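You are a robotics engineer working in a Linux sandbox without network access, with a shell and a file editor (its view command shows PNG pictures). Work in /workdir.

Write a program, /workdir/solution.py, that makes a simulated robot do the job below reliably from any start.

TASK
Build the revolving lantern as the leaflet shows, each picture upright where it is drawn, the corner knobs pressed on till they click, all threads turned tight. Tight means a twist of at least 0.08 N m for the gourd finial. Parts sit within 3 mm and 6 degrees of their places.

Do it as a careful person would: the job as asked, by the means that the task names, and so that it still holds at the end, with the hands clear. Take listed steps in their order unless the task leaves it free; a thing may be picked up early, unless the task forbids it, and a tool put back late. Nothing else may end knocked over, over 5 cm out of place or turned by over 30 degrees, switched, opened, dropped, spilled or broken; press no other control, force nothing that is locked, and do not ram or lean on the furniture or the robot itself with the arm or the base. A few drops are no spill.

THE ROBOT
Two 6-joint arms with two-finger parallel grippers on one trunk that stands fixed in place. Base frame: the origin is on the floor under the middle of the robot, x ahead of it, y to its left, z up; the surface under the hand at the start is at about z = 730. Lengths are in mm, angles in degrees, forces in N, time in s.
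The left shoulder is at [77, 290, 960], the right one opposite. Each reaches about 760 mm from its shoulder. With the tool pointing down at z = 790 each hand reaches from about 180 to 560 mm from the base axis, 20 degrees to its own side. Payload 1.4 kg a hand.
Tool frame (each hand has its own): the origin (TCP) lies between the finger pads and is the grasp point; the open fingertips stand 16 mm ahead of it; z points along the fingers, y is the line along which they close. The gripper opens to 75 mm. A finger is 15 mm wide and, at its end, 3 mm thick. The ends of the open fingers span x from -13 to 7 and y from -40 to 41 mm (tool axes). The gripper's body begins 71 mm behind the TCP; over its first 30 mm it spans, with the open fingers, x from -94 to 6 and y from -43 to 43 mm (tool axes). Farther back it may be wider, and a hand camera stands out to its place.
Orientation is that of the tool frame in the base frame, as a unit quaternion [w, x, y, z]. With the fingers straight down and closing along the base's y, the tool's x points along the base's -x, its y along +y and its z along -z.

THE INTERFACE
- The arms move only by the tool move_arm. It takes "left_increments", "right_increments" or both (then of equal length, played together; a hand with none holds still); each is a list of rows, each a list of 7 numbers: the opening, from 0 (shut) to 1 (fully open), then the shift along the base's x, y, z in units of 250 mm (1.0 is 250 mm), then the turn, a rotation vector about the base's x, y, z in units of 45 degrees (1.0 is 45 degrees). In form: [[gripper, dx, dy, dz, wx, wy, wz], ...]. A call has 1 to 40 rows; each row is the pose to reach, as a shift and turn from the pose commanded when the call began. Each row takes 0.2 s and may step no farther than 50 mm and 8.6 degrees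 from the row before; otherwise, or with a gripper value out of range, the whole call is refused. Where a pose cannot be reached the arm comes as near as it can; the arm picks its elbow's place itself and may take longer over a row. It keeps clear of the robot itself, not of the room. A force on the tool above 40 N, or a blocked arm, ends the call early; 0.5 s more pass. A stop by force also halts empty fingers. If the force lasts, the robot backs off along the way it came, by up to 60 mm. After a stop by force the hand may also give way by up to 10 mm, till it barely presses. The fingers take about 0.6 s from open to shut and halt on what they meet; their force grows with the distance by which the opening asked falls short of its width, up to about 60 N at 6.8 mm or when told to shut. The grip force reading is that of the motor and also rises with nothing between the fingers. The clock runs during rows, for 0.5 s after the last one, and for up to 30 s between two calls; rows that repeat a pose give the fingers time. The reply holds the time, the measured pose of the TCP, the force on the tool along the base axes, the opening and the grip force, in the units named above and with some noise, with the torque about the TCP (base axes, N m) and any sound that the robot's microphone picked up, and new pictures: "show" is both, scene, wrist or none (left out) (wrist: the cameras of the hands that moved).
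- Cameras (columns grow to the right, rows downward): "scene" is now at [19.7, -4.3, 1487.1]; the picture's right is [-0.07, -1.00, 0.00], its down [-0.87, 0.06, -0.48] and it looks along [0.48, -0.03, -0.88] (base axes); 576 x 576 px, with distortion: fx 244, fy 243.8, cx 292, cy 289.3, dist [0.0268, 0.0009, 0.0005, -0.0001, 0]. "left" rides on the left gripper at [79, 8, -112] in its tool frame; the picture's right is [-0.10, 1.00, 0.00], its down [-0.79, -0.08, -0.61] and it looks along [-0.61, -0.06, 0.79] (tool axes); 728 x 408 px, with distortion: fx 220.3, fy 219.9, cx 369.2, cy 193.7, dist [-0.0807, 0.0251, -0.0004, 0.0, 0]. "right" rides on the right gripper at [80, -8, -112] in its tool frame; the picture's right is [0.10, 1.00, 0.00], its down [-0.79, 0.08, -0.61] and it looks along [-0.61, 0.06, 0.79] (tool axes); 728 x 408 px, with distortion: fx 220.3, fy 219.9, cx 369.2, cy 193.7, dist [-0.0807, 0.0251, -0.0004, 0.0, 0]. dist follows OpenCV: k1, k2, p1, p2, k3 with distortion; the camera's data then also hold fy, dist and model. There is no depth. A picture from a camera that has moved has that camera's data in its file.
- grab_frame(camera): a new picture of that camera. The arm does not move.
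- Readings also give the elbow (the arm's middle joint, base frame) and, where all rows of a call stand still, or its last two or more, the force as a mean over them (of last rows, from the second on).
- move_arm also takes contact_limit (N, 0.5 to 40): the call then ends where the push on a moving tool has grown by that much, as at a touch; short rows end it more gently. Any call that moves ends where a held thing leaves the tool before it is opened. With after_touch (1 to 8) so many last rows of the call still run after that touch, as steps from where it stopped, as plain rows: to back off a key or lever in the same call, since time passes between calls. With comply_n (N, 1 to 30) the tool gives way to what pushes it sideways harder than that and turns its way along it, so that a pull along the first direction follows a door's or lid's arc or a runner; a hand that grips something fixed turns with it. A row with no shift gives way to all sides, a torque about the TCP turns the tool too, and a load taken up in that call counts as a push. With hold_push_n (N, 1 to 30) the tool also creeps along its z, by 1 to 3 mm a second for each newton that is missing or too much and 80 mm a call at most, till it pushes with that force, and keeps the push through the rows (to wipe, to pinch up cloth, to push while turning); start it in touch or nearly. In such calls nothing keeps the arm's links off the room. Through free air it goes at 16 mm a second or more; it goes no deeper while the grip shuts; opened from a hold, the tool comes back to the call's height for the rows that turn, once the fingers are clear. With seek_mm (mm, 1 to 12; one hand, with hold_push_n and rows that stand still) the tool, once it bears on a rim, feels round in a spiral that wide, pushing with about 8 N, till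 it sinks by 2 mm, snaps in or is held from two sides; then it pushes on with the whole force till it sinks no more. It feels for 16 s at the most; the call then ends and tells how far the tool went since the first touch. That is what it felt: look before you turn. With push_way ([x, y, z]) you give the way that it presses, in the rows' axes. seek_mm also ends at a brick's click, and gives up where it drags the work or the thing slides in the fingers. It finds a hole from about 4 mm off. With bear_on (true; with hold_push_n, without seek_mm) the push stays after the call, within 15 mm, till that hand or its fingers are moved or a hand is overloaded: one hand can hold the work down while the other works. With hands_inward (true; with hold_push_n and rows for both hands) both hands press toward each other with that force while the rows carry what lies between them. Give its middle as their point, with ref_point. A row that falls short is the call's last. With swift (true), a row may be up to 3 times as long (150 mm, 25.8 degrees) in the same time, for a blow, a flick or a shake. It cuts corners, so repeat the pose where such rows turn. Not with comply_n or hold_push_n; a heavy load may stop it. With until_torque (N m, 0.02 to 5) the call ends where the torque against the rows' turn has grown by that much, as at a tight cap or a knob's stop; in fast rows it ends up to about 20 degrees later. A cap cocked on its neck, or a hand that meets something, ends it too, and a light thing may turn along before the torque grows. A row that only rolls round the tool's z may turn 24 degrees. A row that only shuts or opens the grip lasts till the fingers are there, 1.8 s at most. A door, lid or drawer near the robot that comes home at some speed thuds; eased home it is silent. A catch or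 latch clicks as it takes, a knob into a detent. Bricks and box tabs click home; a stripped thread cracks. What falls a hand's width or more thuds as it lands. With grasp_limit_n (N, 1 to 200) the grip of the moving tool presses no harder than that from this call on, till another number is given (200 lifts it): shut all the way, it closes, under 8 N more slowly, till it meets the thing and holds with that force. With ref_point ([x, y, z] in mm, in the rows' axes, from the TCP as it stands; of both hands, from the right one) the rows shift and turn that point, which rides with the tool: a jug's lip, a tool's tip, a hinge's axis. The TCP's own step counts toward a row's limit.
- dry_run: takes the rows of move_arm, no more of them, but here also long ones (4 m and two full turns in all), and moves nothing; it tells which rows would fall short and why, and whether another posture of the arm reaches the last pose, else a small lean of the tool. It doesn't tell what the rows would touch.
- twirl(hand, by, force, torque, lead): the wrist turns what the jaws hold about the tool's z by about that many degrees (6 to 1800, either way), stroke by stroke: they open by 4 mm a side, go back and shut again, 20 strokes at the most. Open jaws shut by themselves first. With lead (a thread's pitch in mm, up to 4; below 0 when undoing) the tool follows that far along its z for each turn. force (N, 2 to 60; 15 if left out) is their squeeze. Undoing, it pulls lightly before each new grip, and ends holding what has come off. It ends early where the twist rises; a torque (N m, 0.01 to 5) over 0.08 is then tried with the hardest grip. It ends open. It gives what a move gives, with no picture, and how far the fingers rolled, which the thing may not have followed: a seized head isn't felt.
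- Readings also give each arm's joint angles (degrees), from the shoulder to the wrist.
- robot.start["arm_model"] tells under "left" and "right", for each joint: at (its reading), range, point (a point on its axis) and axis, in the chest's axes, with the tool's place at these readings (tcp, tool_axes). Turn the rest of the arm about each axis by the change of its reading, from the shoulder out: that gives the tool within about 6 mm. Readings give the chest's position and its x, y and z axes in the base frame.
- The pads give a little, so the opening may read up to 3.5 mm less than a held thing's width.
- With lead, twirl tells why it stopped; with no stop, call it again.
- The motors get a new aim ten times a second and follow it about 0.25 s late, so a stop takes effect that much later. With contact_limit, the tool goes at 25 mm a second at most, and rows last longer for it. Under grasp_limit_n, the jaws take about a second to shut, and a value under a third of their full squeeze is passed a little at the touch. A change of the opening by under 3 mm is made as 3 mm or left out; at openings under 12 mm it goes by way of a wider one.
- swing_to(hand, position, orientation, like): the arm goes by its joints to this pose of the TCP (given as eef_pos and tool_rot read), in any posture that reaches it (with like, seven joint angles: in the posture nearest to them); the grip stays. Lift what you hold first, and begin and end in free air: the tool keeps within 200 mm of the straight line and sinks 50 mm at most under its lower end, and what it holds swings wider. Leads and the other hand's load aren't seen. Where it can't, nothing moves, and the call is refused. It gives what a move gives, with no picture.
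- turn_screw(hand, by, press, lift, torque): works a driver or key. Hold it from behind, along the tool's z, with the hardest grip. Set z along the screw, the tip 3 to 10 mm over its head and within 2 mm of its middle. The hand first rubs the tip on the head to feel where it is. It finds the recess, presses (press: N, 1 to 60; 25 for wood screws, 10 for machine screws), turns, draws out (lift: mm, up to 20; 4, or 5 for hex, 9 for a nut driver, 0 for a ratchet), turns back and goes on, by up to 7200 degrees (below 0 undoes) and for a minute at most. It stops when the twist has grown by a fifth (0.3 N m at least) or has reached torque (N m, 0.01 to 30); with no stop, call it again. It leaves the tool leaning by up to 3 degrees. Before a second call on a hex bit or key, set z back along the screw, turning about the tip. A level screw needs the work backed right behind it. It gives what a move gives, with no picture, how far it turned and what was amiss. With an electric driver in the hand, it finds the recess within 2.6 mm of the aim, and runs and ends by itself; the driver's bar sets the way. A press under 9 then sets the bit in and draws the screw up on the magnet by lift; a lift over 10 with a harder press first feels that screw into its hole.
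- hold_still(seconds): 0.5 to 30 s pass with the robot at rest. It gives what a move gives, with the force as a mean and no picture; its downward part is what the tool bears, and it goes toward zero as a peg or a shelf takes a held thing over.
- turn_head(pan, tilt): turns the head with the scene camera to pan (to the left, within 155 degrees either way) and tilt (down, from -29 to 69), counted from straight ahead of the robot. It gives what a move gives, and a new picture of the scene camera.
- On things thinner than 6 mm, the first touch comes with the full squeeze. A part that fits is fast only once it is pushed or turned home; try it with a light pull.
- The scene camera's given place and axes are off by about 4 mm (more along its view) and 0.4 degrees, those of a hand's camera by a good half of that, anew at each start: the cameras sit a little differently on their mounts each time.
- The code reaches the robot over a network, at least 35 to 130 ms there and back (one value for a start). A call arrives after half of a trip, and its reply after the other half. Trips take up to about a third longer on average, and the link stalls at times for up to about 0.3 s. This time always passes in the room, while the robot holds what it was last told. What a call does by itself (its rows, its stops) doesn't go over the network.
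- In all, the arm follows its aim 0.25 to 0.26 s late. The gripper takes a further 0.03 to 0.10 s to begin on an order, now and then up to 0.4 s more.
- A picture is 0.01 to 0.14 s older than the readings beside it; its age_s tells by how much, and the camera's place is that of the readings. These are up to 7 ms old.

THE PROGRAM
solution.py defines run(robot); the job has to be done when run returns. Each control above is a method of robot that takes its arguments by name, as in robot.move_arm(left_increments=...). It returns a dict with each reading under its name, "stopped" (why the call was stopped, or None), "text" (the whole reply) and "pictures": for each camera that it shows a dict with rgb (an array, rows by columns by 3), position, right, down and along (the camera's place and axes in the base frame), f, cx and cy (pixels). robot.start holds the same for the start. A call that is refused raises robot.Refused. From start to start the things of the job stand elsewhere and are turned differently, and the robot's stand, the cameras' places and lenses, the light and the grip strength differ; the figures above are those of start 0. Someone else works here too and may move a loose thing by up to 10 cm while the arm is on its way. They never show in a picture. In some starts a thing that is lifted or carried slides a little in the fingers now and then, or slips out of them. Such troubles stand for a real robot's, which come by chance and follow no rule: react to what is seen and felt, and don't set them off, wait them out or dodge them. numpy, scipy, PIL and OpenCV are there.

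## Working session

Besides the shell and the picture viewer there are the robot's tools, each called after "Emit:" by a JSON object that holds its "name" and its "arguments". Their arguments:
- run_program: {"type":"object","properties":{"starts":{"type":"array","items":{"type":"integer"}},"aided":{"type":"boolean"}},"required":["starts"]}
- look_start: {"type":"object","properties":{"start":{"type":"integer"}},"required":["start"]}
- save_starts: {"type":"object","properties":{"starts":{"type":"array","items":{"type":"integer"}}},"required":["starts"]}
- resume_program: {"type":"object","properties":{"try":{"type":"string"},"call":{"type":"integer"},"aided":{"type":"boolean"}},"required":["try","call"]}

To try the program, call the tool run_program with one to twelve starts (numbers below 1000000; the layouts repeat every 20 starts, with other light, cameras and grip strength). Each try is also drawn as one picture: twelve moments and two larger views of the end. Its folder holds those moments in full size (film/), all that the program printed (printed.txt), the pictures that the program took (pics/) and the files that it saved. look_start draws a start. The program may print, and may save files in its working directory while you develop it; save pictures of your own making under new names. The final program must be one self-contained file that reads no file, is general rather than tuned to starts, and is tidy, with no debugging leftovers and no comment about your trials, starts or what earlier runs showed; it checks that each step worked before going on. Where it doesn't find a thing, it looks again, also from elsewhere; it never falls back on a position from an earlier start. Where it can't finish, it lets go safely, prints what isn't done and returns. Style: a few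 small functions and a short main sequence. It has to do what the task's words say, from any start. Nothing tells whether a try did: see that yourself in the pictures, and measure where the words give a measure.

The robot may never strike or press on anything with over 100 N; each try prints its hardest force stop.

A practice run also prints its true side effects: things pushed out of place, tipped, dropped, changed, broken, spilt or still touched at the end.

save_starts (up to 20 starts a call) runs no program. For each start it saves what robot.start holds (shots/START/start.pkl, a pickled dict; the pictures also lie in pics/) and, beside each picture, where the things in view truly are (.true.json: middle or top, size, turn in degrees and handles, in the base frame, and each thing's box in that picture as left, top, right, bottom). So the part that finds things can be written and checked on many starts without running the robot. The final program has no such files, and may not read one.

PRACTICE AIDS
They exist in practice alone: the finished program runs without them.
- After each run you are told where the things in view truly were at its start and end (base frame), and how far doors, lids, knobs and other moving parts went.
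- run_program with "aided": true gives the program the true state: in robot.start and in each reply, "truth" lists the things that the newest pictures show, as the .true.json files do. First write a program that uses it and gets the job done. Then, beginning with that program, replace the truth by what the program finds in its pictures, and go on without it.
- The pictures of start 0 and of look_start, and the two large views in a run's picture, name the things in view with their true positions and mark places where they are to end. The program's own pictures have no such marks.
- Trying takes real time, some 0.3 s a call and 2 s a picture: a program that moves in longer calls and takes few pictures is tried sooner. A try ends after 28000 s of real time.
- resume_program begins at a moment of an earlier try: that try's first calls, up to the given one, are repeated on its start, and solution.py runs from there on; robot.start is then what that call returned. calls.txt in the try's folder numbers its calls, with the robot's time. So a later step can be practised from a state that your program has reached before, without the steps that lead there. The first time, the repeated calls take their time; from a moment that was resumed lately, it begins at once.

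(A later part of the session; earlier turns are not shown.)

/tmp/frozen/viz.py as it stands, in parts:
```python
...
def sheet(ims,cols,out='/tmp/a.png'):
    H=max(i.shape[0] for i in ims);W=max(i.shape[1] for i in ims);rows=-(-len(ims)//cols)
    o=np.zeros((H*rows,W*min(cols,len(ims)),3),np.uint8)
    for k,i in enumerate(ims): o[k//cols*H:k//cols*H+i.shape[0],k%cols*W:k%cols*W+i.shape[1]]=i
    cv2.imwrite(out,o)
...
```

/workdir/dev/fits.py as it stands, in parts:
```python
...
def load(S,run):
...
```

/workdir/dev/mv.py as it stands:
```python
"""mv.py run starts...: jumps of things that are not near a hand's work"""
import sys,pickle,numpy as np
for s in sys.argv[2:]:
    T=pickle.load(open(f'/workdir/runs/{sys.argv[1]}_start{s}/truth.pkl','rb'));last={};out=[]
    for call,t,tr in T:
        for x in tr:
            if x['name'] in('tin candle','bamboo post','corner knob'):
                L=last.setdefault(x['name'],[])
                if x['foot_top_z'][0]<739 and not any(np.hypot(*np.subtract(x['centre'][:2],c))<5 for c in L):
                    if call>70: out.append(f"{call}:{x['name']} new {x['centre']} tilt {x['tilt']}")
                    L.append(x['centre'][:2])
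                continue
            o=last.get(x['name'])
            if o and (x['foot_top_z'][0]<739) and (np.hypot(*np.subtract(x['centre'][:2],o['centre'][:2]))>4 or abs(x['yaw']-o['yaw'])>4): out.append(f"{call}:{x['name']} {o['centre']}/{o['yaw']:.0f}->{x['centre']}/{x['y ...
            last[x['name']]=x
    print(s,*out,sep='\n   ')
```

```bash
cd /workdir/dev; cat src/g_steps.py src/h_main.py
```

```text
# ---------------------------------------------------------------- taking and setting a part

FIRM, SLID = np.array([1, .6, 1, .3, 1, .3]), np.array([2, 0, 5, 0, 5, 0])


def spot(bench, arm, part, shape, shift, turn, least):
    """Looks at a part that stands before the open hand, and notes where it is."""
    kind, back = part.kind, inv(arm.tool())
    covers = [(STAND, back)] + [(other.kind.shape, back @ other.frame) for other in bench.loose
                                if other is not part and norm(other.frame[:3, 3] - part.frame[:3, 3]) < 160]
    sigmas = *shift, 1, kind.lean, kind.lean if kind.period < 180 else .2, turn if kind.period > 15 else .01
    seen, share = locate(arm, arm.photo(), shape, back @ part.frame, sigmas, covers)
    if share < least:
        raise Trouble(f'the {kind.name} is not where it was')
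    part.frame = arm.tool() @ seen


def approach(bench, arm, part, seat, skip):
    """Brings the open hand before the part and looks at it closely. Returns the plan for it."""
    kind = part.kind
    for shift, turn in ((9, 20 if kind.period == 90 and kind.holder.solids else 4), (4, 4), (4, 4)):
        usable = (plan for plan in plans(arm, part, seat, bench.things(arm, part))[:12]
                  if arm.reaches(arm.series([plan.look, plan.frame @ plan.grip]))
                  and arm.reaches(arm.series([arm.site() @ plan.seat @ at(z=rise) @ plan.grip for rise in (kind.depth + 30, 0)])))
        choice = list(itertools.islice(usable, skip + 1))
        if not choice:
            raise Trouble(f'the {kind.name} is out of reach')
        plan, arm.opening = choice[-1], kind.opening
        log('plan', round(plan.effort), 'pitch', round(np.degrees(np.arccos(-plan.grip[2, 2]))), plan.grip[:3, 3], 'yaws', round(yaw_of(plan.frame)), round(yaw_of(plan.seat)), arm.solve(plan.frame @ plan.grip)[0])
        bench.swing(arm, arm.solve(plan.look)[0])
        part.frame = plan.frame
        spot(bench, arm, part, kind.shape + kind.holder, (shift, shift), turn, .45)
        change = inv(plan.frame) @ part.frame
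        if norm(change[:3, 3]) < 12 and (kind.period == 15 or abs(yaw_of(change)) < 6):
            return plan
    raise Trouble(f'the {kind.name} does not stand still')


def holds(arm, kind):
    return max(kind.width - 2.9, 1.2) < arm.width < kind.width + 1.5


def regard(bench, arm, part, near=True):
    """Looks at the part in the hand, which may have slid, and if near, at the lantern, also by the lookout.

    Tells whether the part was seen from two sides.
    """
    kind, picture, other, back = part.kind, arm.photo(), bench.lookout, inv(arm.lens())
    if not holds(arm, kind):
        raise Trouble(f'the {kind.name} is not in the hand as it should be')

    def slid(errors):
        return back @ part.taken @ at(z=kind.pinch) @ pose(*errors[SLIP].reshape(2, 3)) @ at(z=-kind.pinch)

    def note():
        part.held = arm.lens() @ slid(arm.errors)
        arm.load = [(kind.shape, part.held)]

    arm.forget(SLIP, 0, FIRM)
    covers = seen_from(back, hand(arm.width)) + [(bench.lantern, inv(arm.eye()) @ arm.site())]
    if arm.learn(picture, kind.front or kind.shape, slid, covers, SLIP, 0 * FIRM, SLID) or not arm.load:
        note()
    found, twice = near and arm.sight(picture, bench.lantern, arm.load, drift=.7), False
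    if near and other:
        picture = other.photo()
        if other.sight(picture, bench.lantern, seen_from(bench.relay(arm), arm.bodies()), drift=.7):
            lantern = inv(other.eye()) @ other.site()
            covers = seen_from(inv(other.lens()), hand(other.width) + seen_from(bench.relay(arm), arm.bodies()[:-1]))
            found = True
            twice = arm.learn(picture, kind.shape, lambda errors: lantern @ inv(arm.site(errors)) @ arm.eye(errors) @ slid(errors),
                              covers + [(bench.lantern, lantern)], SLIP, FIRM * (1, 0, 1, 0, .7, 0), .7 * SLID)
    if twice:
        note()
        part.taken = part.held
    if near and not found:
        raise Lost('the lantern is not where it was')
    return twice


def take(bench, arm, part, grip):
    """Looks at the part once more from just above, grips it and lifts it off its place."""
    kind = part.kind
    arm.settle(part.frame @ grip @ at(z=-np.clip(kind.shape.cloud[:, 2].max() - kind.pinch + 10, 14, 36)), 5)
    spot(bench, arm, part, kind.front or kind.shape + kind.holder, (.5 if kind.front else 2, 2), 1, .2 if kind.front else .35)
    goal = part.frame @ grip
    arm.settle(goal)
    width = arm.grip(0, grasp_limit_n=kind.squeeze)
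    log('gripped', kind.name, width, arm.reply[arm.side + '_gripper_force'], (inv(goal) @ arm.tool())[:3, 3])
    arm.clicked = False
    if not holds(arm, kind):
        raise Trouble(f'the fingers missed the {kind.name}')
    held = inv(arm.tool()) @ part.frame
    if kind.period > 15:
        held = at(*PINCH) @ pose(turn=turn_of(inv(held @ grip)) * (1, 0, 1)) @ at(*-np.array(PINCH)) @ held
    part.held = part.taken = at(y=-carry(held, carry(grip, PINCH))[1]) @ held
    arm.move(at(z=25) @ goal, 6)
    regard(bench, arm, part, near=False)


def insert(bench, arm, part, seat, skip):
    """Sets the held part into its seat, as far as it goes without force.

    It is lowered only a little past the rim at first. If it rests there, it is looked at, lifted and aimed afresh.
    """
    kind, nudge, bias, rests = part.kind, np.zeros(3), np.zeros(3), 0
    tip = (0, 0, kind.skirt)

    def goal(shift):
        return at(*shift + nudge - bias) @ arm.site() @ seat @ inv(part.held)

    def place():
        return carry(arm.tool() @ part.held, tip) + bias - carry(arm.site() @ seat, tip)

    def lower(shift, afresh, free=False):
        if afresh:
            arm.stoop(goal(shift), carry(part.held, tip), free=free)
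        else:
            arm.move(goal(shift), 6, free=False)
        log('lower', shift, 'lag', place() - shift, turn_of(arm.tool() @ part.held @ inv(arm.site() @ seat)), arm.reply[arm.side + '_ft_force'])
        return place() - shift

    up = np.array([0, 0, 1.])
    over = up * (kind.depth + kind.skirt + 30)
    bench.post_lookout(arm, [goal(over), goal(up * (kind.depth + 5)), goal(0 * up)], skip)
    bench.swing(arm, arm.solve(goal(over))[0])
    regard(bench, arm, part)
    log('over', place())
    if kind.skirt:
        arm.move(goal(up * (kind.depth + 30)), 8)
    for _ in range(3):
        lag = lower(up * (kind.depth + 5), True, True)
        regard(bench, arm, part)
        log('hover', place())
        if norm(lag) < 3 and norm(place()[:2]) < 4:
            break
    for turn in range(14):
        aside = carry(at(yaw=137.5 * turn), (.8 * np.sqrt(max(turn - 1, 0)), 0, 0))
        for stage, height in enumerate(np.unique(np.maximum(kind.depth - np.array([6, 13, 999]), kind.proud - 3))[::-1]):
            lag = lower(aside + up * height, stage == 0)
            if lag[2] > 3.2:
                break
            if stage and height > 50:
                regard(bench, arm, part)
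                log('entered', place())
                if norm(place()[:2]) > 3.5:
                    break
        twice = regard(bench, arm, part)
        log('END', twice, place(), turn_of(arm.tool() @ part.held @ inv(arm.site() @ seat)))
        if place()[2] < kind.proud + min((kind.depth - kind.proud) / 2, 5) and norm(place()[:2]) < 5:
            return
        log('STUCK')
        if place()[2] < kind.depth - 5:
            arm.move(goal(up * (kind.depth + 5)), 6)
        else:
            sight = carry(arm.tool() @ part.held, tip) - arm.eye()[:3, 3]
            rests += 1
            bias = (bias + sight / sight[2] * np.clip(kind.depth - place()[2], -3, 3) / min(rests, 2)) * (not twice)
            nudge[:2] -= lag[:2].clip(-3, 3) * .5
    raise Trouble(f'the {kind.name} does not go into its seat')


def withdraw(arm, opening, rise=60.):
    """Opens the fingers and draws them off upward."""
    arm.load = []
    arm.grip(max(opening, arm.opening))
    arm.move(at(z=rise) @ arm.tool(), 8)


def let_go(arm, part):
    arm.follow([arm.read], free=False)
    withdraw(arm, part.kind.width + 12, 30)
    part.held = None


def put_back(bench, arm, part):
    """Returns the held part to the place it came from."""
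    goal = part.frame @ inv(part.held)
    bench.swing(arm, arm.solve(at(z=30) @ goal)[0])
    arm.stoop(at(z=-2) @ goal, part.held[:3, 3], free=False)
    let_go(arm, part)


def press_home(bench, arm, part, seat):
    """Presses the held knob down, harder each time, until it clicks."""
    arm.grip(0, grasp_limit_n=60)
    for force in (11, 15, 19, 23, 27, 31):
        with contextlib.suppress(Trouble):
            arm.press(part.held[:3, 3], (force - 5, force - 2, force))
        log('press', force, (inv(arm.site() @ seat) @ arm.tool() @ part.held)[:3, 3], arm.reply[arm.side + '_ft_force'])
        if arm.clicked:
            break
    arm.press(part.held[:3, 3], (force * .5, 0))
    if not arm.clicked:
        raise Trouble('the knob did not click')


def screw_home(bench, arm, part, seat):
    """Turns the finial down, stroke by stroke, until the twist stays well over what is asked."""
    kind, twists, rise = part.kind, [], part.kind.proud

    def roll():
        return wrap(yaw_of(arm.tool() @ DOWN) - arm.heading(arm.site()[:3, 3]))

    def goal(turn=0.):
        return at(*(arm.site() @ seat)[:3, 3], yaw_of(arm.tool() @ part.held) + turn) @ at(z=rise) @ inv(part.held)

    def swivel(turn, force=0.):
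        path = arm.series([goal(share) for share in np.linspace(0, turn, int(abs(turn) / 6) + 2)[1:]], arm.read)
        arm.follow([arm.loaded(angles, force) for angles in path], free=not force, still=2)

    for stroke in range(20):
        for _ in range(12):
            if roll() < -80:
                break
            rising = len(twists) > 6 and max(twists[-2:]) > np.median(twists) + .07
            swivel(max(-15 if rising else -60, -92 - roll()), 3 if stroke else 5)
            twists.append(arm.reply[arm.side + '_ft_torque'][2])
            log('twist', round(roll()), twists[-1], arm.width, (inv(arm.site() @ seat) @ arm.tool() @ part.held)[:3, 3], arm.reply[arm.side + '_ft_force'])
            if len(twists) > 9 and sum(twist > np.median(twists) + .095 for twist in twists[-5:]) >= 3:
                return
        arm.follow([arm.read], free=False)
        arm.grip(kind.width + 14)
        part.held = inv(aim((-2, 0, kind.pinch), 0))
        swivel(90 - roll())
        picture = arm.photo()
        arm.sight(picture, bench.lantern, [(kind.shape, part.held)], drift=2)
        seen, share = locate(arm, picture, kind.shape, inv(arm.tool()) @ goal() @ part.held, (.4, .4, 1.5, .1, .1, .01))
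        rise = np.clip((inv(arm.site() @ seat) @ arm.tool() @ seen)[2, 3], 0, kind.proud)
        log('finial', round(rise, 1), seen[:3, 3] - part.held[:3, 3])
        if norm((seen - part.held)[:2, 3]) > 1.5 or abs((seen - part.held)[2, 3]) > 3:
            arm.stoop(goal(), PINCH, rise=16)
        if abs(arm.grip(0, grasp_limit_n=22) - kind.width) > 2.5:
            raise Trouble('the finial is off its stud')
    raise Trouble('the finial does not get tight')


def inspect(bench, arm, part, seat):
    """Looks whether the part that was let go stands in its seat."""
    arm.move(arm.tool() @ at(z=-50))
    for viewer in filter(None, (bench.lookout, arm)):
        picture, shape = viewer.photo(), part.kind.shape
        covers = [] if viewer is arm else seen_from(bench.relay(arm), arm.bodies())
        viewer.sight(picture, bench.lantern, covers + [(shape, inv(viewer.tool()) @ viewer.site() @ seat)], drift=1)
        site = inv(viewer.tool()) @ viewer.site()
        seen, share = locate(viewer, picture, shape, site @ seat, (1, 1, 3, 1, 1, 1), covers + [(bench.lantern, site)])
        miss = inv(site @ seat) @ seen
        log('inspect', viewer.side, part.kind.name, round(share, 2), miss[:3, 3], turn_of(miss))


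# ---------------------------------------------------------------- the base

FAR_VIEWS = ((0, 15, 190, 0), (45, 15, 160, 10), (-50, 15, 160, -10))
NEAR_VIEWS = ((-10, 25, 140, 0), (60, 0, 80, 10), (-75, 0, 100, -10))


def handy_site(picture, base):
    """A free place on the table where both arms reach the lantern well."""
    picture.free[:] = 1
    picture.claim(Shape([(block(90, 90, -24, 0), None)]), base)
    points = grid(TABLE)
    pixels = picture.pixels(carry(inv(picture.eye), points))
    hues = np.diff(np.log(cv2.blur(picture.colours(pixels), (3, 3)) + 10))
    under = look_up(picture.free, pixels) < .5
    around = ~under & (norm(points[..., :2] - base[:2, 3]) < 125)
    bare = under | (norm(hues - np.median(hues[around], 0)) < .09)
    room = 5 * cv2.distanceTransform(cv2.medianBlur(bare.astype('u1'), 3), cv2.DIST_L2, 5)
    cost = norm(points[..., :2] - HANDY) + 10 * np.maximum(100 - room, 0)
    return points.reshape(-1, 3)[cost.argmin(), :2]


def shift_base(bench, arm, place):
    """Lifts the base by the bridge between its wells, takes it to a place, and turns it as far as the arm can."""
    site, options = arm.site(), []
    yaw = yaw_of(site)
    for side, pitch, whole, share in itertools.product((0, 180), (0, 15, -15, 30), (-yaw, np.copysign(360, yaw) - yaw), (1, .7, .4, 0)):
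        grip, turn = aim((0, 0, -1), side, pitch), whole * share
        stops = [at(*site[:2, 3], DECK, yaw), at(*site[:2, 3], DECK + 22, yaw)]
        stops += [at(*place, DECK + 22, yaw + step) for step in np.linspace(0, turn, 6)] + [at(*place, DECK, yaw + turn)]
        if abs(turn) < 230:
            cost = effort(arm, [stop @ grip for stop in stops], np.zeros((1, 3)), 30, 15) + abs(pitch) / 3 + abs(turn) / 20
            options.append((cost + (share < 1) * (60 + abs(wrap(yaw + turn)) / 4), grip, stops))
    for cost, grip, stops in sorted(options, key=lambda option: option[0])[:8]:
        if arm.reaches(arm.series([stop @ grip for stop in stops])):
            break
    log('shift', round(cost), 'pitch', round(np.degrees(np.arccos(-grip[2, 2]))), round(yaw), '->', round(yaw_of(stops[-1])), place)
    arm.opening = 50
    bench.swing(arm, arm.solve(at(z=60) @ site @ grip)[0])
    if not arm.sight(arm.photo(), BASE, drift=1):
        raise Trouble('the base is not where it was')
    arm.settle(arm.site() @ grip @ at(z=-16), 4)
    if not arm.sight(arm.photo(), BASE, drift=1):
        raise Trouble('the base is not where it was')
    arm.settle(arm.site() @ grip)
    width = arm.grip(0, grasp_limit_n=40)
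    log('base width', width)
    if abs(width - 26.5) < 2.5:
        path = []
        for before, after in zip(stops, stops[1:]):
            count = int(max(norm((after - before)[:3, 3]) / (4 if after[2, 3] != before[2, 3] else 15), abs(yaw_of(inv(before) @ after)) / 6)) + 1
            for share in np.arange(1, count + 1) / count:
                path.append(at(*(before + (after - before) * share)[:3, 3], yaw_of(before) + yaw_of(inv(before) @ after) * share) @ grip)
        arm.follow(arm.series(path, arm.read), free=False)
        log('carried', arm.width, (inv(stops[-1]) @ arm.tool() @ inv(grip))[:3, 3], arm.reply[arm.side + '_ft_force'])
        arm.expect(arm.tool() @ inv(grip), 3, 3)
    withdraw(arm, 48, 80)
    if not arm.sight(arm.photo(), BASE):
        raise Trouble('the base is not where it was put')


def set_base(bench):
    """Puts the base where both arms reach it, its plate to the far side, and lets both learn their errors on it."""
    left, right = bench.arms
    for _ in range(4):
        try:
            place = handy_site(bench.find_base(), right.site())
            bench.learn(right, FAR_VIEWS)
            for _ in range(4):
                if norm(right.site()[:2, 3] - place) > 20 or abs(yaw_of(right.site())) > 6:
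                    shift_base(bench, right, place)
            bench.learn(right, NEAR_VIEWS)
            left.expect(right.site(), 4, 1)
            bench.learn(left, FAR_VIEWS + NEAR_VIEWS)
            return
        except Trouble as trouble:
            log('TROUBLE', trouble)
            withdraw(right, 48)
    raise Trouble('the base cannot be put in place')


# ---------------------------------------------------------------- the job

STEPS = [*(('candle', at(*well, -12)) for well in WELLS), ('spindle', at(z=-12)), ('drum', at(z=34)), ('wheel', at(z=98)),
         *(('post', at(x, y, -12)) for y in (-60, 60) for x in (60, -60)),
         ('moon panel', at(-60, 0, 0, 90)), ('carp panel', at(0, 60)), ('star panel', at(60, 0, 0, 90)), ('lotus panel', at(0, -60)),
         ('roof', at(z=126)), *(('knob', at(x, y, 134)) for y in (60, -60) for x in (-60, 60)), ('finial', at(z=148))]
FASTEN = {'knob': press_home, 'finial': screw_home}


def recover(bench, arm, part, seat, steps, lost):
    """After a hitch, gets clear and looks afresh where things are."""
    bare = bench.lantern is BASE
    if part.held is not None and holds(arm, part.kind):
        height = (inv(arm.site() @ seat) @ arm.tool() @ part.held)[2, 3]
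        arm.move(at(z=max(part.kind.depth + part.kind.skirt + 25 - height, 10)) @ arm.tool(), 8)
        if lost and bare:
            put_back(bench, arm, part)
    else:
        part.held = None
        withdraw(arm, part.kind.opening)
    if lost:
        set_base(bench) if bare else bench.find_lantern()
    if part.held is None:
        bench.survey([name for name, _ in steps])


def install(bench, steps):
    """Does the first of the steps."""
    (name, seat), part, hitch = steps[0], None, None
    log('=====', name)
    for attempt in range(6):
        try:
            if hitch:
                recover(bench, arm, part, seat, steps, isinstance(hitch, Lost))
            if part is None or part.held is None:
                part = min((part for part in bench.loose if part.kind.name == name), key=lambda part: part.frame[0, 3])
                arm, kind = bench.nearest(part.frame[:3, 3]), part.kind
                if bench.lookout is not arm.mate:
                    bench.park(arm)
                plan = approach(bench, arm, part, seat, attempt // 2)
                take(bench, arm, part, plan.grip)
            insert(bench, arm, part, plan.seat, attempt // 2)
            if name in FASTEN:
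                FASTEN[name](bench, arm, part, plan.seat)
            let_go(arm, part)
            inspect(bench, arm, part, plan.seat)
            bench.loose.remove(part)
            bench.lantern += kind.shape.moved(plan.seat, kind.traced)
            return
        except Trouble as trouble:
            log('TROUBLE', trouble)
            hitch = trouble
    raise Trouble(f'the {name} cannot be fitted')


def run(robot):
    bench, steps = Bench(robot), list(STEPS)
    set_base(bench)
    bench.survey([name for name, _ in steps])
    while steps:
        install(bench, steps)
        steps.pop(0)
    bench.park()
```

```bash
cd /workdir/dev; cat devhook.py xtruth.py fake.py build.sh resume.sh sm.sh lg.sh
```

```text
# ================= development hooks =================
import os as _os, threading as _th, pickle as _pk, traceback as _tb, time as _time
np.set_printoptions(precision=2, suppress=True, linewidth=220)
_LOG = open('log.txt', 'w')
_N = [0, 0.]
def log(*a):
    print(f'[{_N[0]}|{_N[1]:.0f}]', *a, file=_LOG, flush=True)
def _bark():
    log('WATCHDOG'); _os._exit(3)
_t = _th.Timer(WATCH, _bark); _t.daemon = True; _t.start()
_find = find; _FITS = []; _FF = open('fits.pkl', 'wb')
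def _name(shape):
    return next((n for n, v in globals().items() if v is shape), None) or next((f'FINGERS[{i}]' for i in (0, 1) if FINGERS[i] is shape), shape)
def find(picture, shape, place, spread, covers=(), **k):
    out = _find(picture, shape, place, spread, covers, **k)
    f0 = place(np.zeros(len(spread))); J = np.array([np.r_[(c := inv(f0) @ place(s))[:3, 3], turn_of(c)] for s in .1 * np.eye(len(spread))]) / .1
    nm = _name(shape)
    _FITS.append(dict(call=_N[0], eye=picture.eye, shape=nm if isinstance(nm, str) else 'LANTERN' if len(shape.solids) > 5 else 'PART', solids=[(p.corners, t and t.__name__) for p, t in shape.solids], marks=[(l, t.__name__) for l, t in shape.marks], prior=f0, post=place(out[0]), spread=J.T @ spread @ J, cov=J.T @ out[1] @ J, share=out[2],
                      covers=[(_name(c) if isinstance(_name(c), str) else [p.corners for p in c.pieces], f) for c, f in covers]))
    _pk.dump(_FITS[-1], _FF); _FF.flush()
    return out
_TRUTH = []
class _Robot:
    def __init__(s, r): s._r = r; s.start = r.start; s.Refused = r.Refused
    def __getattr__(s, n):
        f = getattr(s._r, n)
        def call(*a, **k):
            r = f(*a, **k); _N[0] += 1; _N[1] = r.get('t', _N[1])
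            if r.get('truth') and r.get('pictures'): _TRUTH.append((_N[0], _N[1], r['truth'])); _pk.dump(_TRUTH, open('truth.pkl', 'wb'))
            extra = [l for l in r.get('text', '').split('\n') if l and not any(l.startswith(p) for p in ('t:', 'left_', 'right_', 'chest', 'head pan', 'left joints', 'right joints')) and n != 'grab_frame']
            if n == 'dry_run' and 'short' not in r['text']: extra = []
            if extra: log('   TEXT', n, ' | '.join(extra)[:400])
            return r
        return call
_install = install
def install(bench, steps):
    keep = lambda o, skip: {k: v for k, v in vars(o).items() if k not in skip}
    _pk.dump(dict(call=_N[0], left=len(steps), arms=[keep(a, ('robot', 'load', 'reply')) for a in bench.arms], cast=bench.cast, busy=bench.busy and bench.arms.index(bench.busy),
                  loose=[(p.kind.name, p.frame) for p in bench.loose], first=globals().get('_FIRST'), bare=bench.lantern is BASE,
                  solids=[(p.corners, t and t.__name__) for p, t in bench.lantern.solids], marks=[(l, t.__name__) for l, t in bench.lantern.marks]), open(f'state{_N[0]}.pkl', 'wb'))
    _install(bench, steps)
def _restore(robot):
    import base64, zlib
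    st = _pk.loads(zlib.decompress(base64.b64decode(STATE))); bench = object.__new__(Bench); bench.robot, bench.cast, bench.arms = robot, st['cast'], []; _N[0] = st['call']
    for d in st['arms']:
        a = object.__new__(Arm); vars(a).update(d); a.robot, a.load, a.reply = robot, [], robot.start; bench.arms.append(a)
    bench.lookout = None; bench.busy = None if st['busy'] is None else bench.arms[st['busy']]; bench.loose = [Part(KINDS[n], f) for n, f in st['loose']]
    bench.lantern = BASE if st['bare'] else Shape([(Piece(c), t and globals()[t]) for c, t in st['solids']], [(l, globals()[t]) for l, t in st['marks']])
    if st['first'] and '_FIRST' in globals(): _FIRST.extend(st['first'])
    return bench, list(STEPS[-st['left']:])
_run = run
def run(robot):
    t0 = _time.time()
    try:
        _run(_Robot(robot))
    except Exception:
        log(_tb.format_exc()); print(_tb.format_exc().split(chr(10))[-2][-90:])
    log('real', _time.time() - t0, 'cpu', _time.process_time())


NAMES = {'tin candle': 'candle', 'lantern spindle': 'spindle', 'paper shadow drum': 'drum', 'foil vane wheel': 'wheel', 'bamboo post': 'post',
         'lantern roof': 'roof', 'corner knob': 'knob', 'gourd finial': 'finial', 'red star panel': 'star panel', 'yellow carp panel': 'carp panel',
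         'blue moon panel': 'moon panel', 'green lotus panel': 'lotus panel'}
def identify(pictures, bench, names):
    _pk.dump([(p.rgb.round().clip(0, 255).astype('u1'), p.focal, p.middle, p.dist, p.eye) for p in pictures], open(f'survey{_N[0]}.pkl', 'wb'))
    seen, rng = [], np.random.default_rng(1)
    _pk.dump((_TRUTH[-len(pictures):], names, bench.arms[1].site()), open(f'survey{_N[0]}.true.pkl', 'wb'))
    for call, t, truth in _TRUTH[::-1][:len(pictures)]:
        for t in truth:
            if t['name'] in NAMES and norm(t['centre'][:2] - bench.arms[1].site()[:2, 3]) > 100 and not any(n == t['name'] and norm(np.subtract(c, t['centre'])) < 15 for n, c, _ in seen):
                seen.append((t['name'], t['centre'], at(*(t['centre'][:2] + rng.normal(0, 3, 2)), t['foot_top_z'][0], t['yaw'] + rng.normal(0, 3))))
    parts = [Part(KINDS[NAMES[n]], f) for n, c, f in seen]
    log('identified', len(parts), 'of', len(names), 'missing', [n for n in set(names) if sum(p.kind.name == n for p in parts) < names.count(n)])
    if not _FIRST:
        _FIRST.extend([('knob', at(0, -58) @ p.frame) for p in parts if p.kind.name == 'post'] + [('finial', at(0, -63) @ p.frame) for p in parts if p.kind.name == 'spindle'])
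    for name in ('knob', 'finial'):
        for n, f in sorted(_FIRST, key=lambda e: -e[1][0, 3]):
            if n == name and sum(p.kind.name == name for p in parts) < names.count(name) and not any(p.kind.name == name and norm(p.frame[:2, 3] - f[:2, 3]) < 25 for p in parts):
                parts.append(Part(KINDS[name], f))
    return parts
_FIRST = []
"""kinematics-only run of the sources: fake.py start"""
import sys,pickle,json,numpy as np,time,viz,glob
m=viz.module('abcdefgh');LOG=[];np.set_printoptions(precision=1,suppress=True,linewidth=200);m.log=lambda *a:LOG.append(' '.join(map(str,a)))
s0=int(sys.argv[1]);st=pickle.load(open(f'/workdir/shots/{s0}/start.pkl','rb'));ROWS=[0]
truth={}
for f in glob.glob(f'/workdir/shots/{s0}/pics/*.true.json'):
    d=json.load(open(f));d=d if isinstance(d,list) else d.get('things') or d.get('truth')
    for t in d: truth[t['name'],tuple(t['centre'])]=t
def local(name):
    f=sys._getframe(2)
    while f:
        if name in f.f_locals: return f.f_locals[name]
        f=f.f_back
def send(s,path,still=3,**k):
    s.read=s.sent=np.array(path[-1]);ROWS[0]+=len(path)+still+2.5;s.width=s.opening or (local('kind').width-.5 if local('kind') else 26.2)
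    tw=local('twists');s.reply={s.side+'_ft_force':[0,0,0],s.side+'_gripper_force':0,s.side+'_ft_torque':[0,0,.07+.2*(isinstance(tw,list) and len(tw)>30)]}
    s.clicked=True
m.Arm.rebase=lambda s:None
m.FRICTION=m.FRICTION*0;m.BACKLASH=m.BACKLASH*0
m.Arm.send=send;m.Arm.reaches=lambda s,x:True
m.find=lambda pic,shape,place,spread,covers=(),**k:(place(np.zeros(len(spread))) is None or np.zeros(len(spread)),np.linalg.cholesky(spread) is None or spread,1.)
N={'tin candle': 'candle', 'lantern spindle': 'spindle', 'paper shadow drum': 'drum', 'foil vane wheel': 'wheel', 'bamboo post': 'post','lantern roof': 'roof', 'red star panel': 'star panel', 'yellow carp panel': 'carp panel','blue moon panel': 'moon panel', 'green lotus panel': 'lotus panel'}
def identify(pictures,bench,names):
    P=[m.Part(m.KINDS[N[t['name']]],m.at(*t['centre'][:2],736,t['yaw'])) for t in truth.values() if t['name'] in N]
    return P+[m.Part(m.KINDS['knob'],m.at(0,-58)@p.frame) for p in P if p.kind.name=='post']+[m.Part(m.KINDS['finial'],m.at(0,-63)@p.frame) for p in P if p.kind.name=='spindle']
m.identify=identify
class R:
    start=st
    class Refused(Exception): pass
    def grab_frame(s,camera): return st
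import copy
CASES=[];_post=m.Bench.post_lookout
def post(b,arm,tools,skip):
    if len(sys.argv)>3: yield_case(b,arm,tools)
    _post(b,arm,tools,skip)
def yield_case(b,arm,tools):
    other=arm.mate;side=np.sign(other.pivots[0,1]);cloud=np.vstack([b.things(other),*map(arm.cloud,arm.series(tools))]);row=[]
    for c in CAND:
        x,y,z,yaw,pitch=c;key=(c,other.side)
        if key not in IK: IK[key]=other.solve(m.aim(other.site()[:3,3]+(x,side*y,z),-side*yaw,pitch))
        angles,miss=IK[key]
        row.append(b.doubt(arm,angles,tools[1:]) if miss<15 and angles[2]<140 and other.gap(angles,cloud,12)>42 else 9)
    CASES.append((local('name'),other.side,row));pickle.dump((CAND,CASES),open(f'/tmp/look{s0}.pkl','wb'))
import itertools;IK={}
CAND=[c for c in itertools.product((-110,-40,30,90,145),(100,145,190,240),(120,165,215,270),(5,45,80),(15,35)) if c[0]+120*np.cos(np.radians(c[3]))<180]
m.Bench.post_lookout=post
t=time.time()
try: m.run(R())
finally: print('\n'.join(l[:150] for l in LOG if l.startswith(tuple(sys.argv[2].split(','))if len(sys.argv)>2 else ('=====','plan','lookout','TROUBLE'))));print('cpu',time.time()-t,'sim',ROWS[0]*.2)
#!/bin/bash
# build.sh parts-glob "main.py ..." [watchdog seconds]
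cd /workdir/dev; { cat src/$1*.py; [ -n "$2" ] && cat $2; echo; echo "WATCH = ${3:-900}"; cat devhook.py; } > ../solution.py; python3 -m py_compile ../solution.py
#!/bin/bash
# resume.sh RUN_startS CALL COUNT "extra.py ..." : builds a solution that does COUNT steps from a saved state
cd /workdir/dev; python3 - "$@" <<'P' > /tmp/xresume.py
import sys,base64,zlib
print(f"\nSTATE = {base64.b64encode(zlib.compress(open(f'/workdir/runs/{sys.argv[1]}/state{sys.argv[2]}.pkl','rb').read()))!r}")
print(f"""def run(robot):
    bench, steps = _restore(robot)
    for _ in range(min({sys.argv[3]}, len(steps))):
        install(bench, steps); steps.pop(0)
    bench.park()
""")
P
./build.sh '[a-h]' "/tmp/xresume.py $4" 2400
#!/bin/bash
# sm.sh run : one line a start
for d in $(ls -d /workdir/runs/$1_start* | sort -V); do echo "== ${d##*start}: $(tail -1 $d/log.txt | cut -c1-40)"; grep "=====\|TROUBLE\|STUCK\|Error" $d/log.txt | sed 's/===== //; s/.*STUCK.*/S/; s/ panel//; s/TROUBLE the/!/; s/is not where it was/lost/; s/\[\([0-9]*\)|\([0-9]*\)\] /\1:/' | cut -c1-60| tr '\n' ' '; echo; done
#!/bin/bash
# lg.sh run start [grep -v pattern]
sed 's/\(learn [a-z]* [a-z]* [0-9.]* \[[^]]*\]\).*/\1/' /workdir/runs/$1_start$2/log.txt | grep -v "joints allow\|^ \|^$\|Traceback" | grep -v "${3:-zzzz}" | sed 's/  */ /g; s/\[ /[/g' | cut -c1-${W:-170}
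```

```bash
cd /workdir/dev; cat viz.py; cat t36.py; ls /workdir/runs/036_start*/survey*[0-9].pkl; ls /workdir/shots
```

```text
import cv2,numpy as np,json
def loadpic(path):
    d=json.load(open(path.replace('.png','.json')));d['rgb']=cv2.imread(path)[:,:,::-1].copy();return d
def overlay(S,pic,items,sc=3,size=None,pad=12,text='',edges=True):
    """items: (shape,frame,covers)"""
    U=[];M=[]
    for sh,fr,cov in items:
        P,W,T=sh.samples(pic,fr,cov)
        if not len(P): continue
        u,n=S.normals(pic,fr,P,W);U.append(u)
        for t in set(T):
            k=T==t;d,w=pic.edges(u[k],n[k],t,1.5);M+=[(a,b,c) for a,b,c in zip(u[k],d,w)]
    if not U: U=[np.array([[0,0],pic.size])]
    U=np.vstack(U);lo=np.maximum(U.min(0)-pad,0).astype(int);hi=np.minimum(U.max(0)+pad,pic.size).astype(int)
    if size: sc=min(size[0]/(hi[0]-lo[0]),size[1]/(hi[1]-lo[1]))
    im=np.ascontiguousarray(pic.rgb[lo[1]:hi[1],lo[0]:hi[0],::-1].clip(0,255).astype('u1'))
    im=cv2.resize(im,None,fx=sc,fy=sc,interpolation=cv2.INTER_CUBIC)
    for u,d,w in M:
        c=(255,0,255) if w<.25 else (0,255,0) if abs(d)<.4 else (255,255,0) if d<0 else (0,255,255)
        p=((u-lo+.5)*sc-.5);cv2.circle(im,(int(p[0]*16),int(p[1]*16)),16,c,-1,cv2.LINE_AA,4)
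    if pic.size[0]!=pic.size[1]: im=cv2.rotate(im,cv2.ROTATE_180)
    if size:
        o=np.zeros((size[1]+1,size[0]+1,3),'u1');o[:im.shape[0],:im.shape[1]]=im;im=o
    cv2.putText(im,text,(2,12),0,.42,(0,0,0),3);cv2.putText(im,text,(2,12),0,.42,(255,255,255),1)
    return im
def sheet(ims,cols,out='/tmp/a.png'):
    H=max(i.shape[0] for i in ims);W=max(i.shape[1] for i in ims);rows=-(-len(ims)//cols)
    o=np.zeros((H*rows,W*min(cols,len(ims)),3),np.uint8)
    for k,i in enumerate(ims): o[k//cols*H:k//cols*H+i.shape[0],k%cols*W:k%cols*W+i.shape[1]]=i
    cv2.imwrite(out,o)
def module(*parts):
    import types,glob,os
    import sys;m=types.ModuleType("S");m.log=lambda *a:None;sys.modules["S"]=m;d=os.path.dirname(os.path.abspath(__file__))
    src=''.join(open(f).read() for f in sorted(glob.glob(d+'/src/*.py')) if not parts or os.path.basename(f)[0] in parts[0])
    open('/tmp/S_mod.py','w').write(src);exec(compile(src,'/tmp/S_mod.py','exec'),m.__dict__);return m
import viz,pickle,numpy as np,cv2,sys
S=viz.module('abcdefgh');ims=[]
for s in map(int,sys.argv[1].split(',')):
    st=pickle.load(open(f'/workdir/shots/{s}/start.pkl','rb'));P=S.Picture(st['pictures']['scene'])
    x,y=np.meshgrid(np.arange(900,130,-3.),np.arange(600,-650,-3.),indexing='ij');pts=np.stack([x,y,np.full(x.shape,730.)],-1)
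    im=P.colours(P.pixels(S.carry(S.inv(P.eye),pts)))[:,:,::-1].astype('u1').copy()
    for xx in range(200,900,100): r=int((900-xx)/3);im[r,::5]=(0,255,255);cv2.putText(im,str(xx),(0,r),0,.35,(0,255,255))
    im[::5,200]=(255,0,255);cv2.putText(im,str(s),(380,15),0,.5,(255,255,255));ims.append(im)
viz.sheet(ims,3)
/workdir/runs/036_start0/survey64.pkl
/workdir/runs/036_start11/survey175.pkl
/workdir/runs/036_start11/survey64.pkl
/workdir/runs/036_start17/survey65.pkl
/workdir/runs/036_start2/survey387.pkl
/workdir/runs/036_start2/survey414.pkl
/workdir/runs/036_start2/survey521.pkl
/workdir/runs/036_start2/survey77.pkl
/workdir/runs/036_start3/survey64.pkl
/workdir/runs/036_start4/survey387.pkl
/workdir/runs/036_start4/survey414.pkl
/workdir/runs/036_start4/survey443.pkl
/workdir/runs/036_start4/survey472.pkl
/workdir/runs/036_start4/survey503.pkl
/workdir/runs/036_start4/survey64.pkl
/workdir/runs/036_start5/survey128.pkl
/workdir/runs/036_start5/survey485.pkl
/workdir/runs/036_start5/survey512.pkl
/workdir/runs/036_start5/survey541.pkl
/workdir/runs/036_start5/survey574.pkl
/workdir/runs/036_start6/survey63.pkl
/workdir/runs/036_start7/survey223.pkl
/workdir/runs/036_start7/survey64.pkl
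/workdir/runs/036_start9/survey201.pkl
/workdir/runs/036_start9/survey93.pkl
0
1
10
11
12
13
14
15
16
17
18
19
2
21
24
25
26
27
29
3
30
31
33
34
36
39
4
44
45
47
49
5
50
51
53
59
6
7
8
9
```

```bash
cd /workdir/dev; cat > t45.py <<'E'
import pickle,sys,cv2,numpy as np
P=pickle.load(open(sys.argv[1],'rb'))
sc=cv2.resize(P[0][0][130:400,40:540],None,fx=2.912,fy=2.912,interpolation=cv2.INTER_CUBIC)
w=[p[0] for p in P[1:]]
while len(w)<4: w.append(np.zeros_like(w[0]))
img=np.vstack([sc[:, :1456] if sc.shape[1]>=1456 else np.pad(sc,((0,0),(0,1456-sc.shape[1]),(0,0))),np.hstack([w[0],w[2]]),np.hstack([w[1],w[3]])])
cv2.imwrite('/tmp/a.png',img[...,::-1])
E
python3 t45.py $(ls /workdir/runs/036_start0/survey*[0-9].pkl | head -1)
```

```text
(no output)
```

View /tmp/a.png

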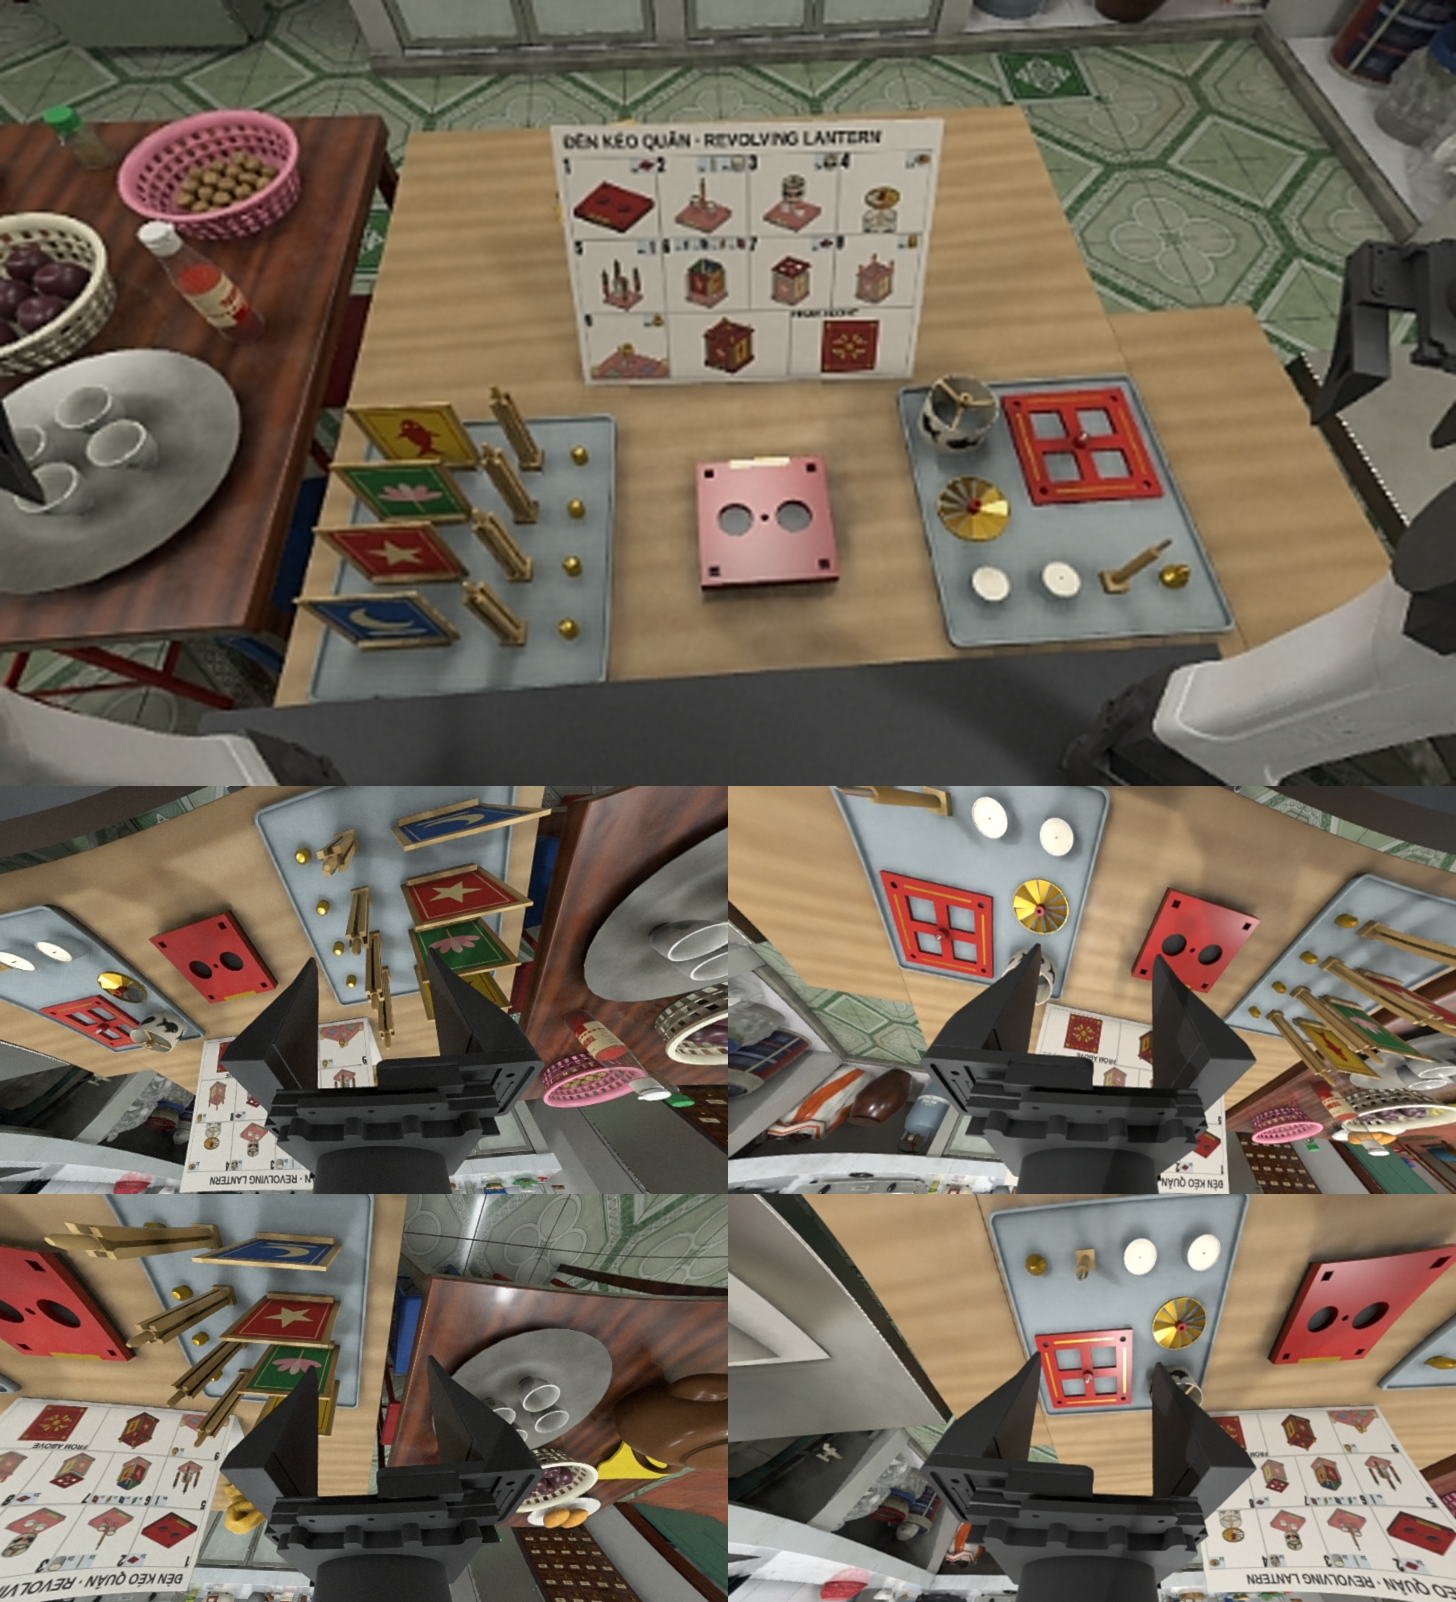

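```bash
cd /workdir/dev; cat > t46.py <<'E'
import pickle,sys,cv2,numpy as np,glob,viz
fs=sorted(glob.glob('/workdir/runs/03[056]_start*/survey*[0-9].pkl'))
seen={}
for f in fs:
    s=int(f.split('start')[1].split('/')[0]); seen.setdefault(s,f)
print(sorted(seen))
ims=[]
for s,f in sorted(seen.items())[:12]:
    P=pickle.load(open(f,'rb'));im=cv2.resize(P[0][0][220:390,110:490,::-1],None,fx=1.4,fy=1.4,interpolation=cv2.INTER_CUBIC)
    cv2.putText(im,str(s),(3,15),0,.5,(255,255,0));ims.append(im)
viz.sheet(ims,3)
E
python3 t46.py; for r in 030 035 036; do python3 mv.py $r $(ls -d ../runs/${r}_start* | sed 's/.*start//') 2>&1 | cut -c1-200; done
```

```text
[0, 1, 2, 3, 4, 5, 6, 7, 9, 11, 13, 17]
1
   22:lantern base [352.0, -119.0, 742.0]/-6->[336.0, -65.0, 742.0]/61
   33:lantern base [336.0, -65.0, 742.0]/61->[342.0, -61.0, 742.0]/91
11
   22:lantern base [468.0, -109.0, 742.0]/64->[349.0, -78.0, 742.0]/90
   131:paper shadow drum [510.0, -328.0, 768.0]/-87->[486.0, -347.0, 768.0]/-87
13
   22:lantern base [519.0, 19.0, 742.0]/-45->[561.0, 80.0, 742.0]/-45
   47:lantern base [561.0, 80.0, 742.0]/-45->[401.0, -46.0, 747.0]/49
   58:lantern base [401.0, -46.0, 747.0]/49->[409.0, -41.0, 742.0]/88
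3
   22:lantern base [521.0, -14.0, 742.0]/98->[353.0, -59.0, 742.0]/89
   139:paper shadow drum [570.0, -300.0, 768.0]/-90->[565.0, -299.0, 768.0]/-117
   242:lantern base [353.0, -60.0, 742.0]/89->[346.0, -55.0, 746.0]/88
4
   22:lantern base [370.0, -149.0, 742.0]/179->[359.0, -87.0, 742.0]/90
5
   22:lantern base [566.0, -80.0, 742.0]/65->[398.0, -51.0, 742.0]/89
   158:paper shadow drum [618.0, -322.0, 768.0]/-89->[615.0, -330.0, 768.0]/-103
7
   23:lantern base [505.0, -174.0, 742.0]/-167->[329.0, -91.0, 742.0]/90
   105:tin candle new [407.0, -497.0, 749.0] tilt 0
9
   23:lantern base [508.0, -109.0, 742.0]/-15->[340.0, -73.0, 742.0]/58
   34:lantern base [340.0, -73.0, 742.0]/58->[347.0, -73.0, 742.0]/90
   146:paper shadow drum [564.0, -338.0, 768.0]/-88->[537.0, -354.0, 768.0]/-85
11
   23:lantern base [468.0, -109.0, 742.0]/64->[349.0, -75.0, 742.0]/90
13
   25:lantern base [519.0, 19.0, 742.0]/-45->[402.0, -35.0, 742.0]/50
   37:lantern base [402.0, -35.0, 742.0]/50->[404.0, -41.0, 742.0]/90
17
   25:lantern base [462.0, -7.0, 742.0]/-130->[330.0, -40.0, 742.0]/89
2
   24:lantern base [377.0, -134.0, 742.0]/-99->[342.0, -64.0, 742.0]/32
   36:lantern base [342.0, -64.0, 742.0]/32->[350.0, -63.0, 742.0]/90
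3
   23:lantern base [521.0, -14.0, 742.0]/98->[342.0, -68.0, 742.0]/90
4
   23:lantern base [370.0, -149.0, 742.0]/179->[361.0, -89.0, 742.0]/90
5
   23:lantern base [566.0, -80.0, 742.0]/65->[395.0, -49.0, 742.0]/89
6
   22:lantern base [259.0, -152.0, 742.0]/-154->[347.0, -67.0, 742.0]/89
7
   24:lantern base [505.0, -174.0, 742.0]/-167->[332.0, -91.0, 742.0]/90
9
   23:lantern base [508.0, -109.0, 742.0]/-15->[340.0, -73.0, 742.0]/26
   35:lantern base [340.0, -73.0, 742.0]/26->[348.0, -73.0, 742.0]/89
0
   23:lantern base [406.0, -85.0, 742.0]/6->[356.0, -58.0, 742.0]/90
11
   23:lantern base [468.0, -109.0, 742.0]/64->[350.0, -75.0, 742.0]/89
17
   25:lantern base [462.0, -7.0, 742.0]/-130->[350.0, -34.0, 742.0]/90
2
   24:lantern base [377.0, -134.0, 742.0]/-99->[339.0, -64.0, 742.0]/32
   36:lantern base [339.0, -64.0, 742.0]/32->[351.0, -60.0, 742.0]/90
3
   23:lantern base [521.0, -14.0, 742.0]/98->[339.0, -67.0, 742.0]/89
4
   23:lantern base [370.0, -149.0, 742.0]/179->[348.0, -87.0, 742.0]/91
5
   87:lantern base [566.0, -78.0, 742.0]/65->[385.0, -63.0, 742.0]/90
   561:yellow carp panel [604.0, 321.0, 798.0]/-91->[605.0, 316.0, 798.0]/-90
   594:green lotus panel [538.0, 322.0, 798.0]/-90->[537.0, 317.0, 798.0]/-92
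6
   22:lantern base [259.0, -152.0, 742.0]/-154->[344.0, -66.0, 742.0]/90
   330:tin candle new [344.0, -97.0, 764.0] tilt 49
7
   24:lantern base [505.0, -174.0, 742.0]/-167->[354.0, -90.0, 742.0]/90
9
   17:lantern base [508.0, -109.0, 742.0]/-15->[413.0, -108.0, 742.0]/-18
   41:lantern base [413.0, -108.0, 742.0]/-18->[343.0, -68.0, 742.0]/57
   53:lantern base [343.0, -68.0, 742.0]/57->[350.0, -65.0, 742.0]/90
```

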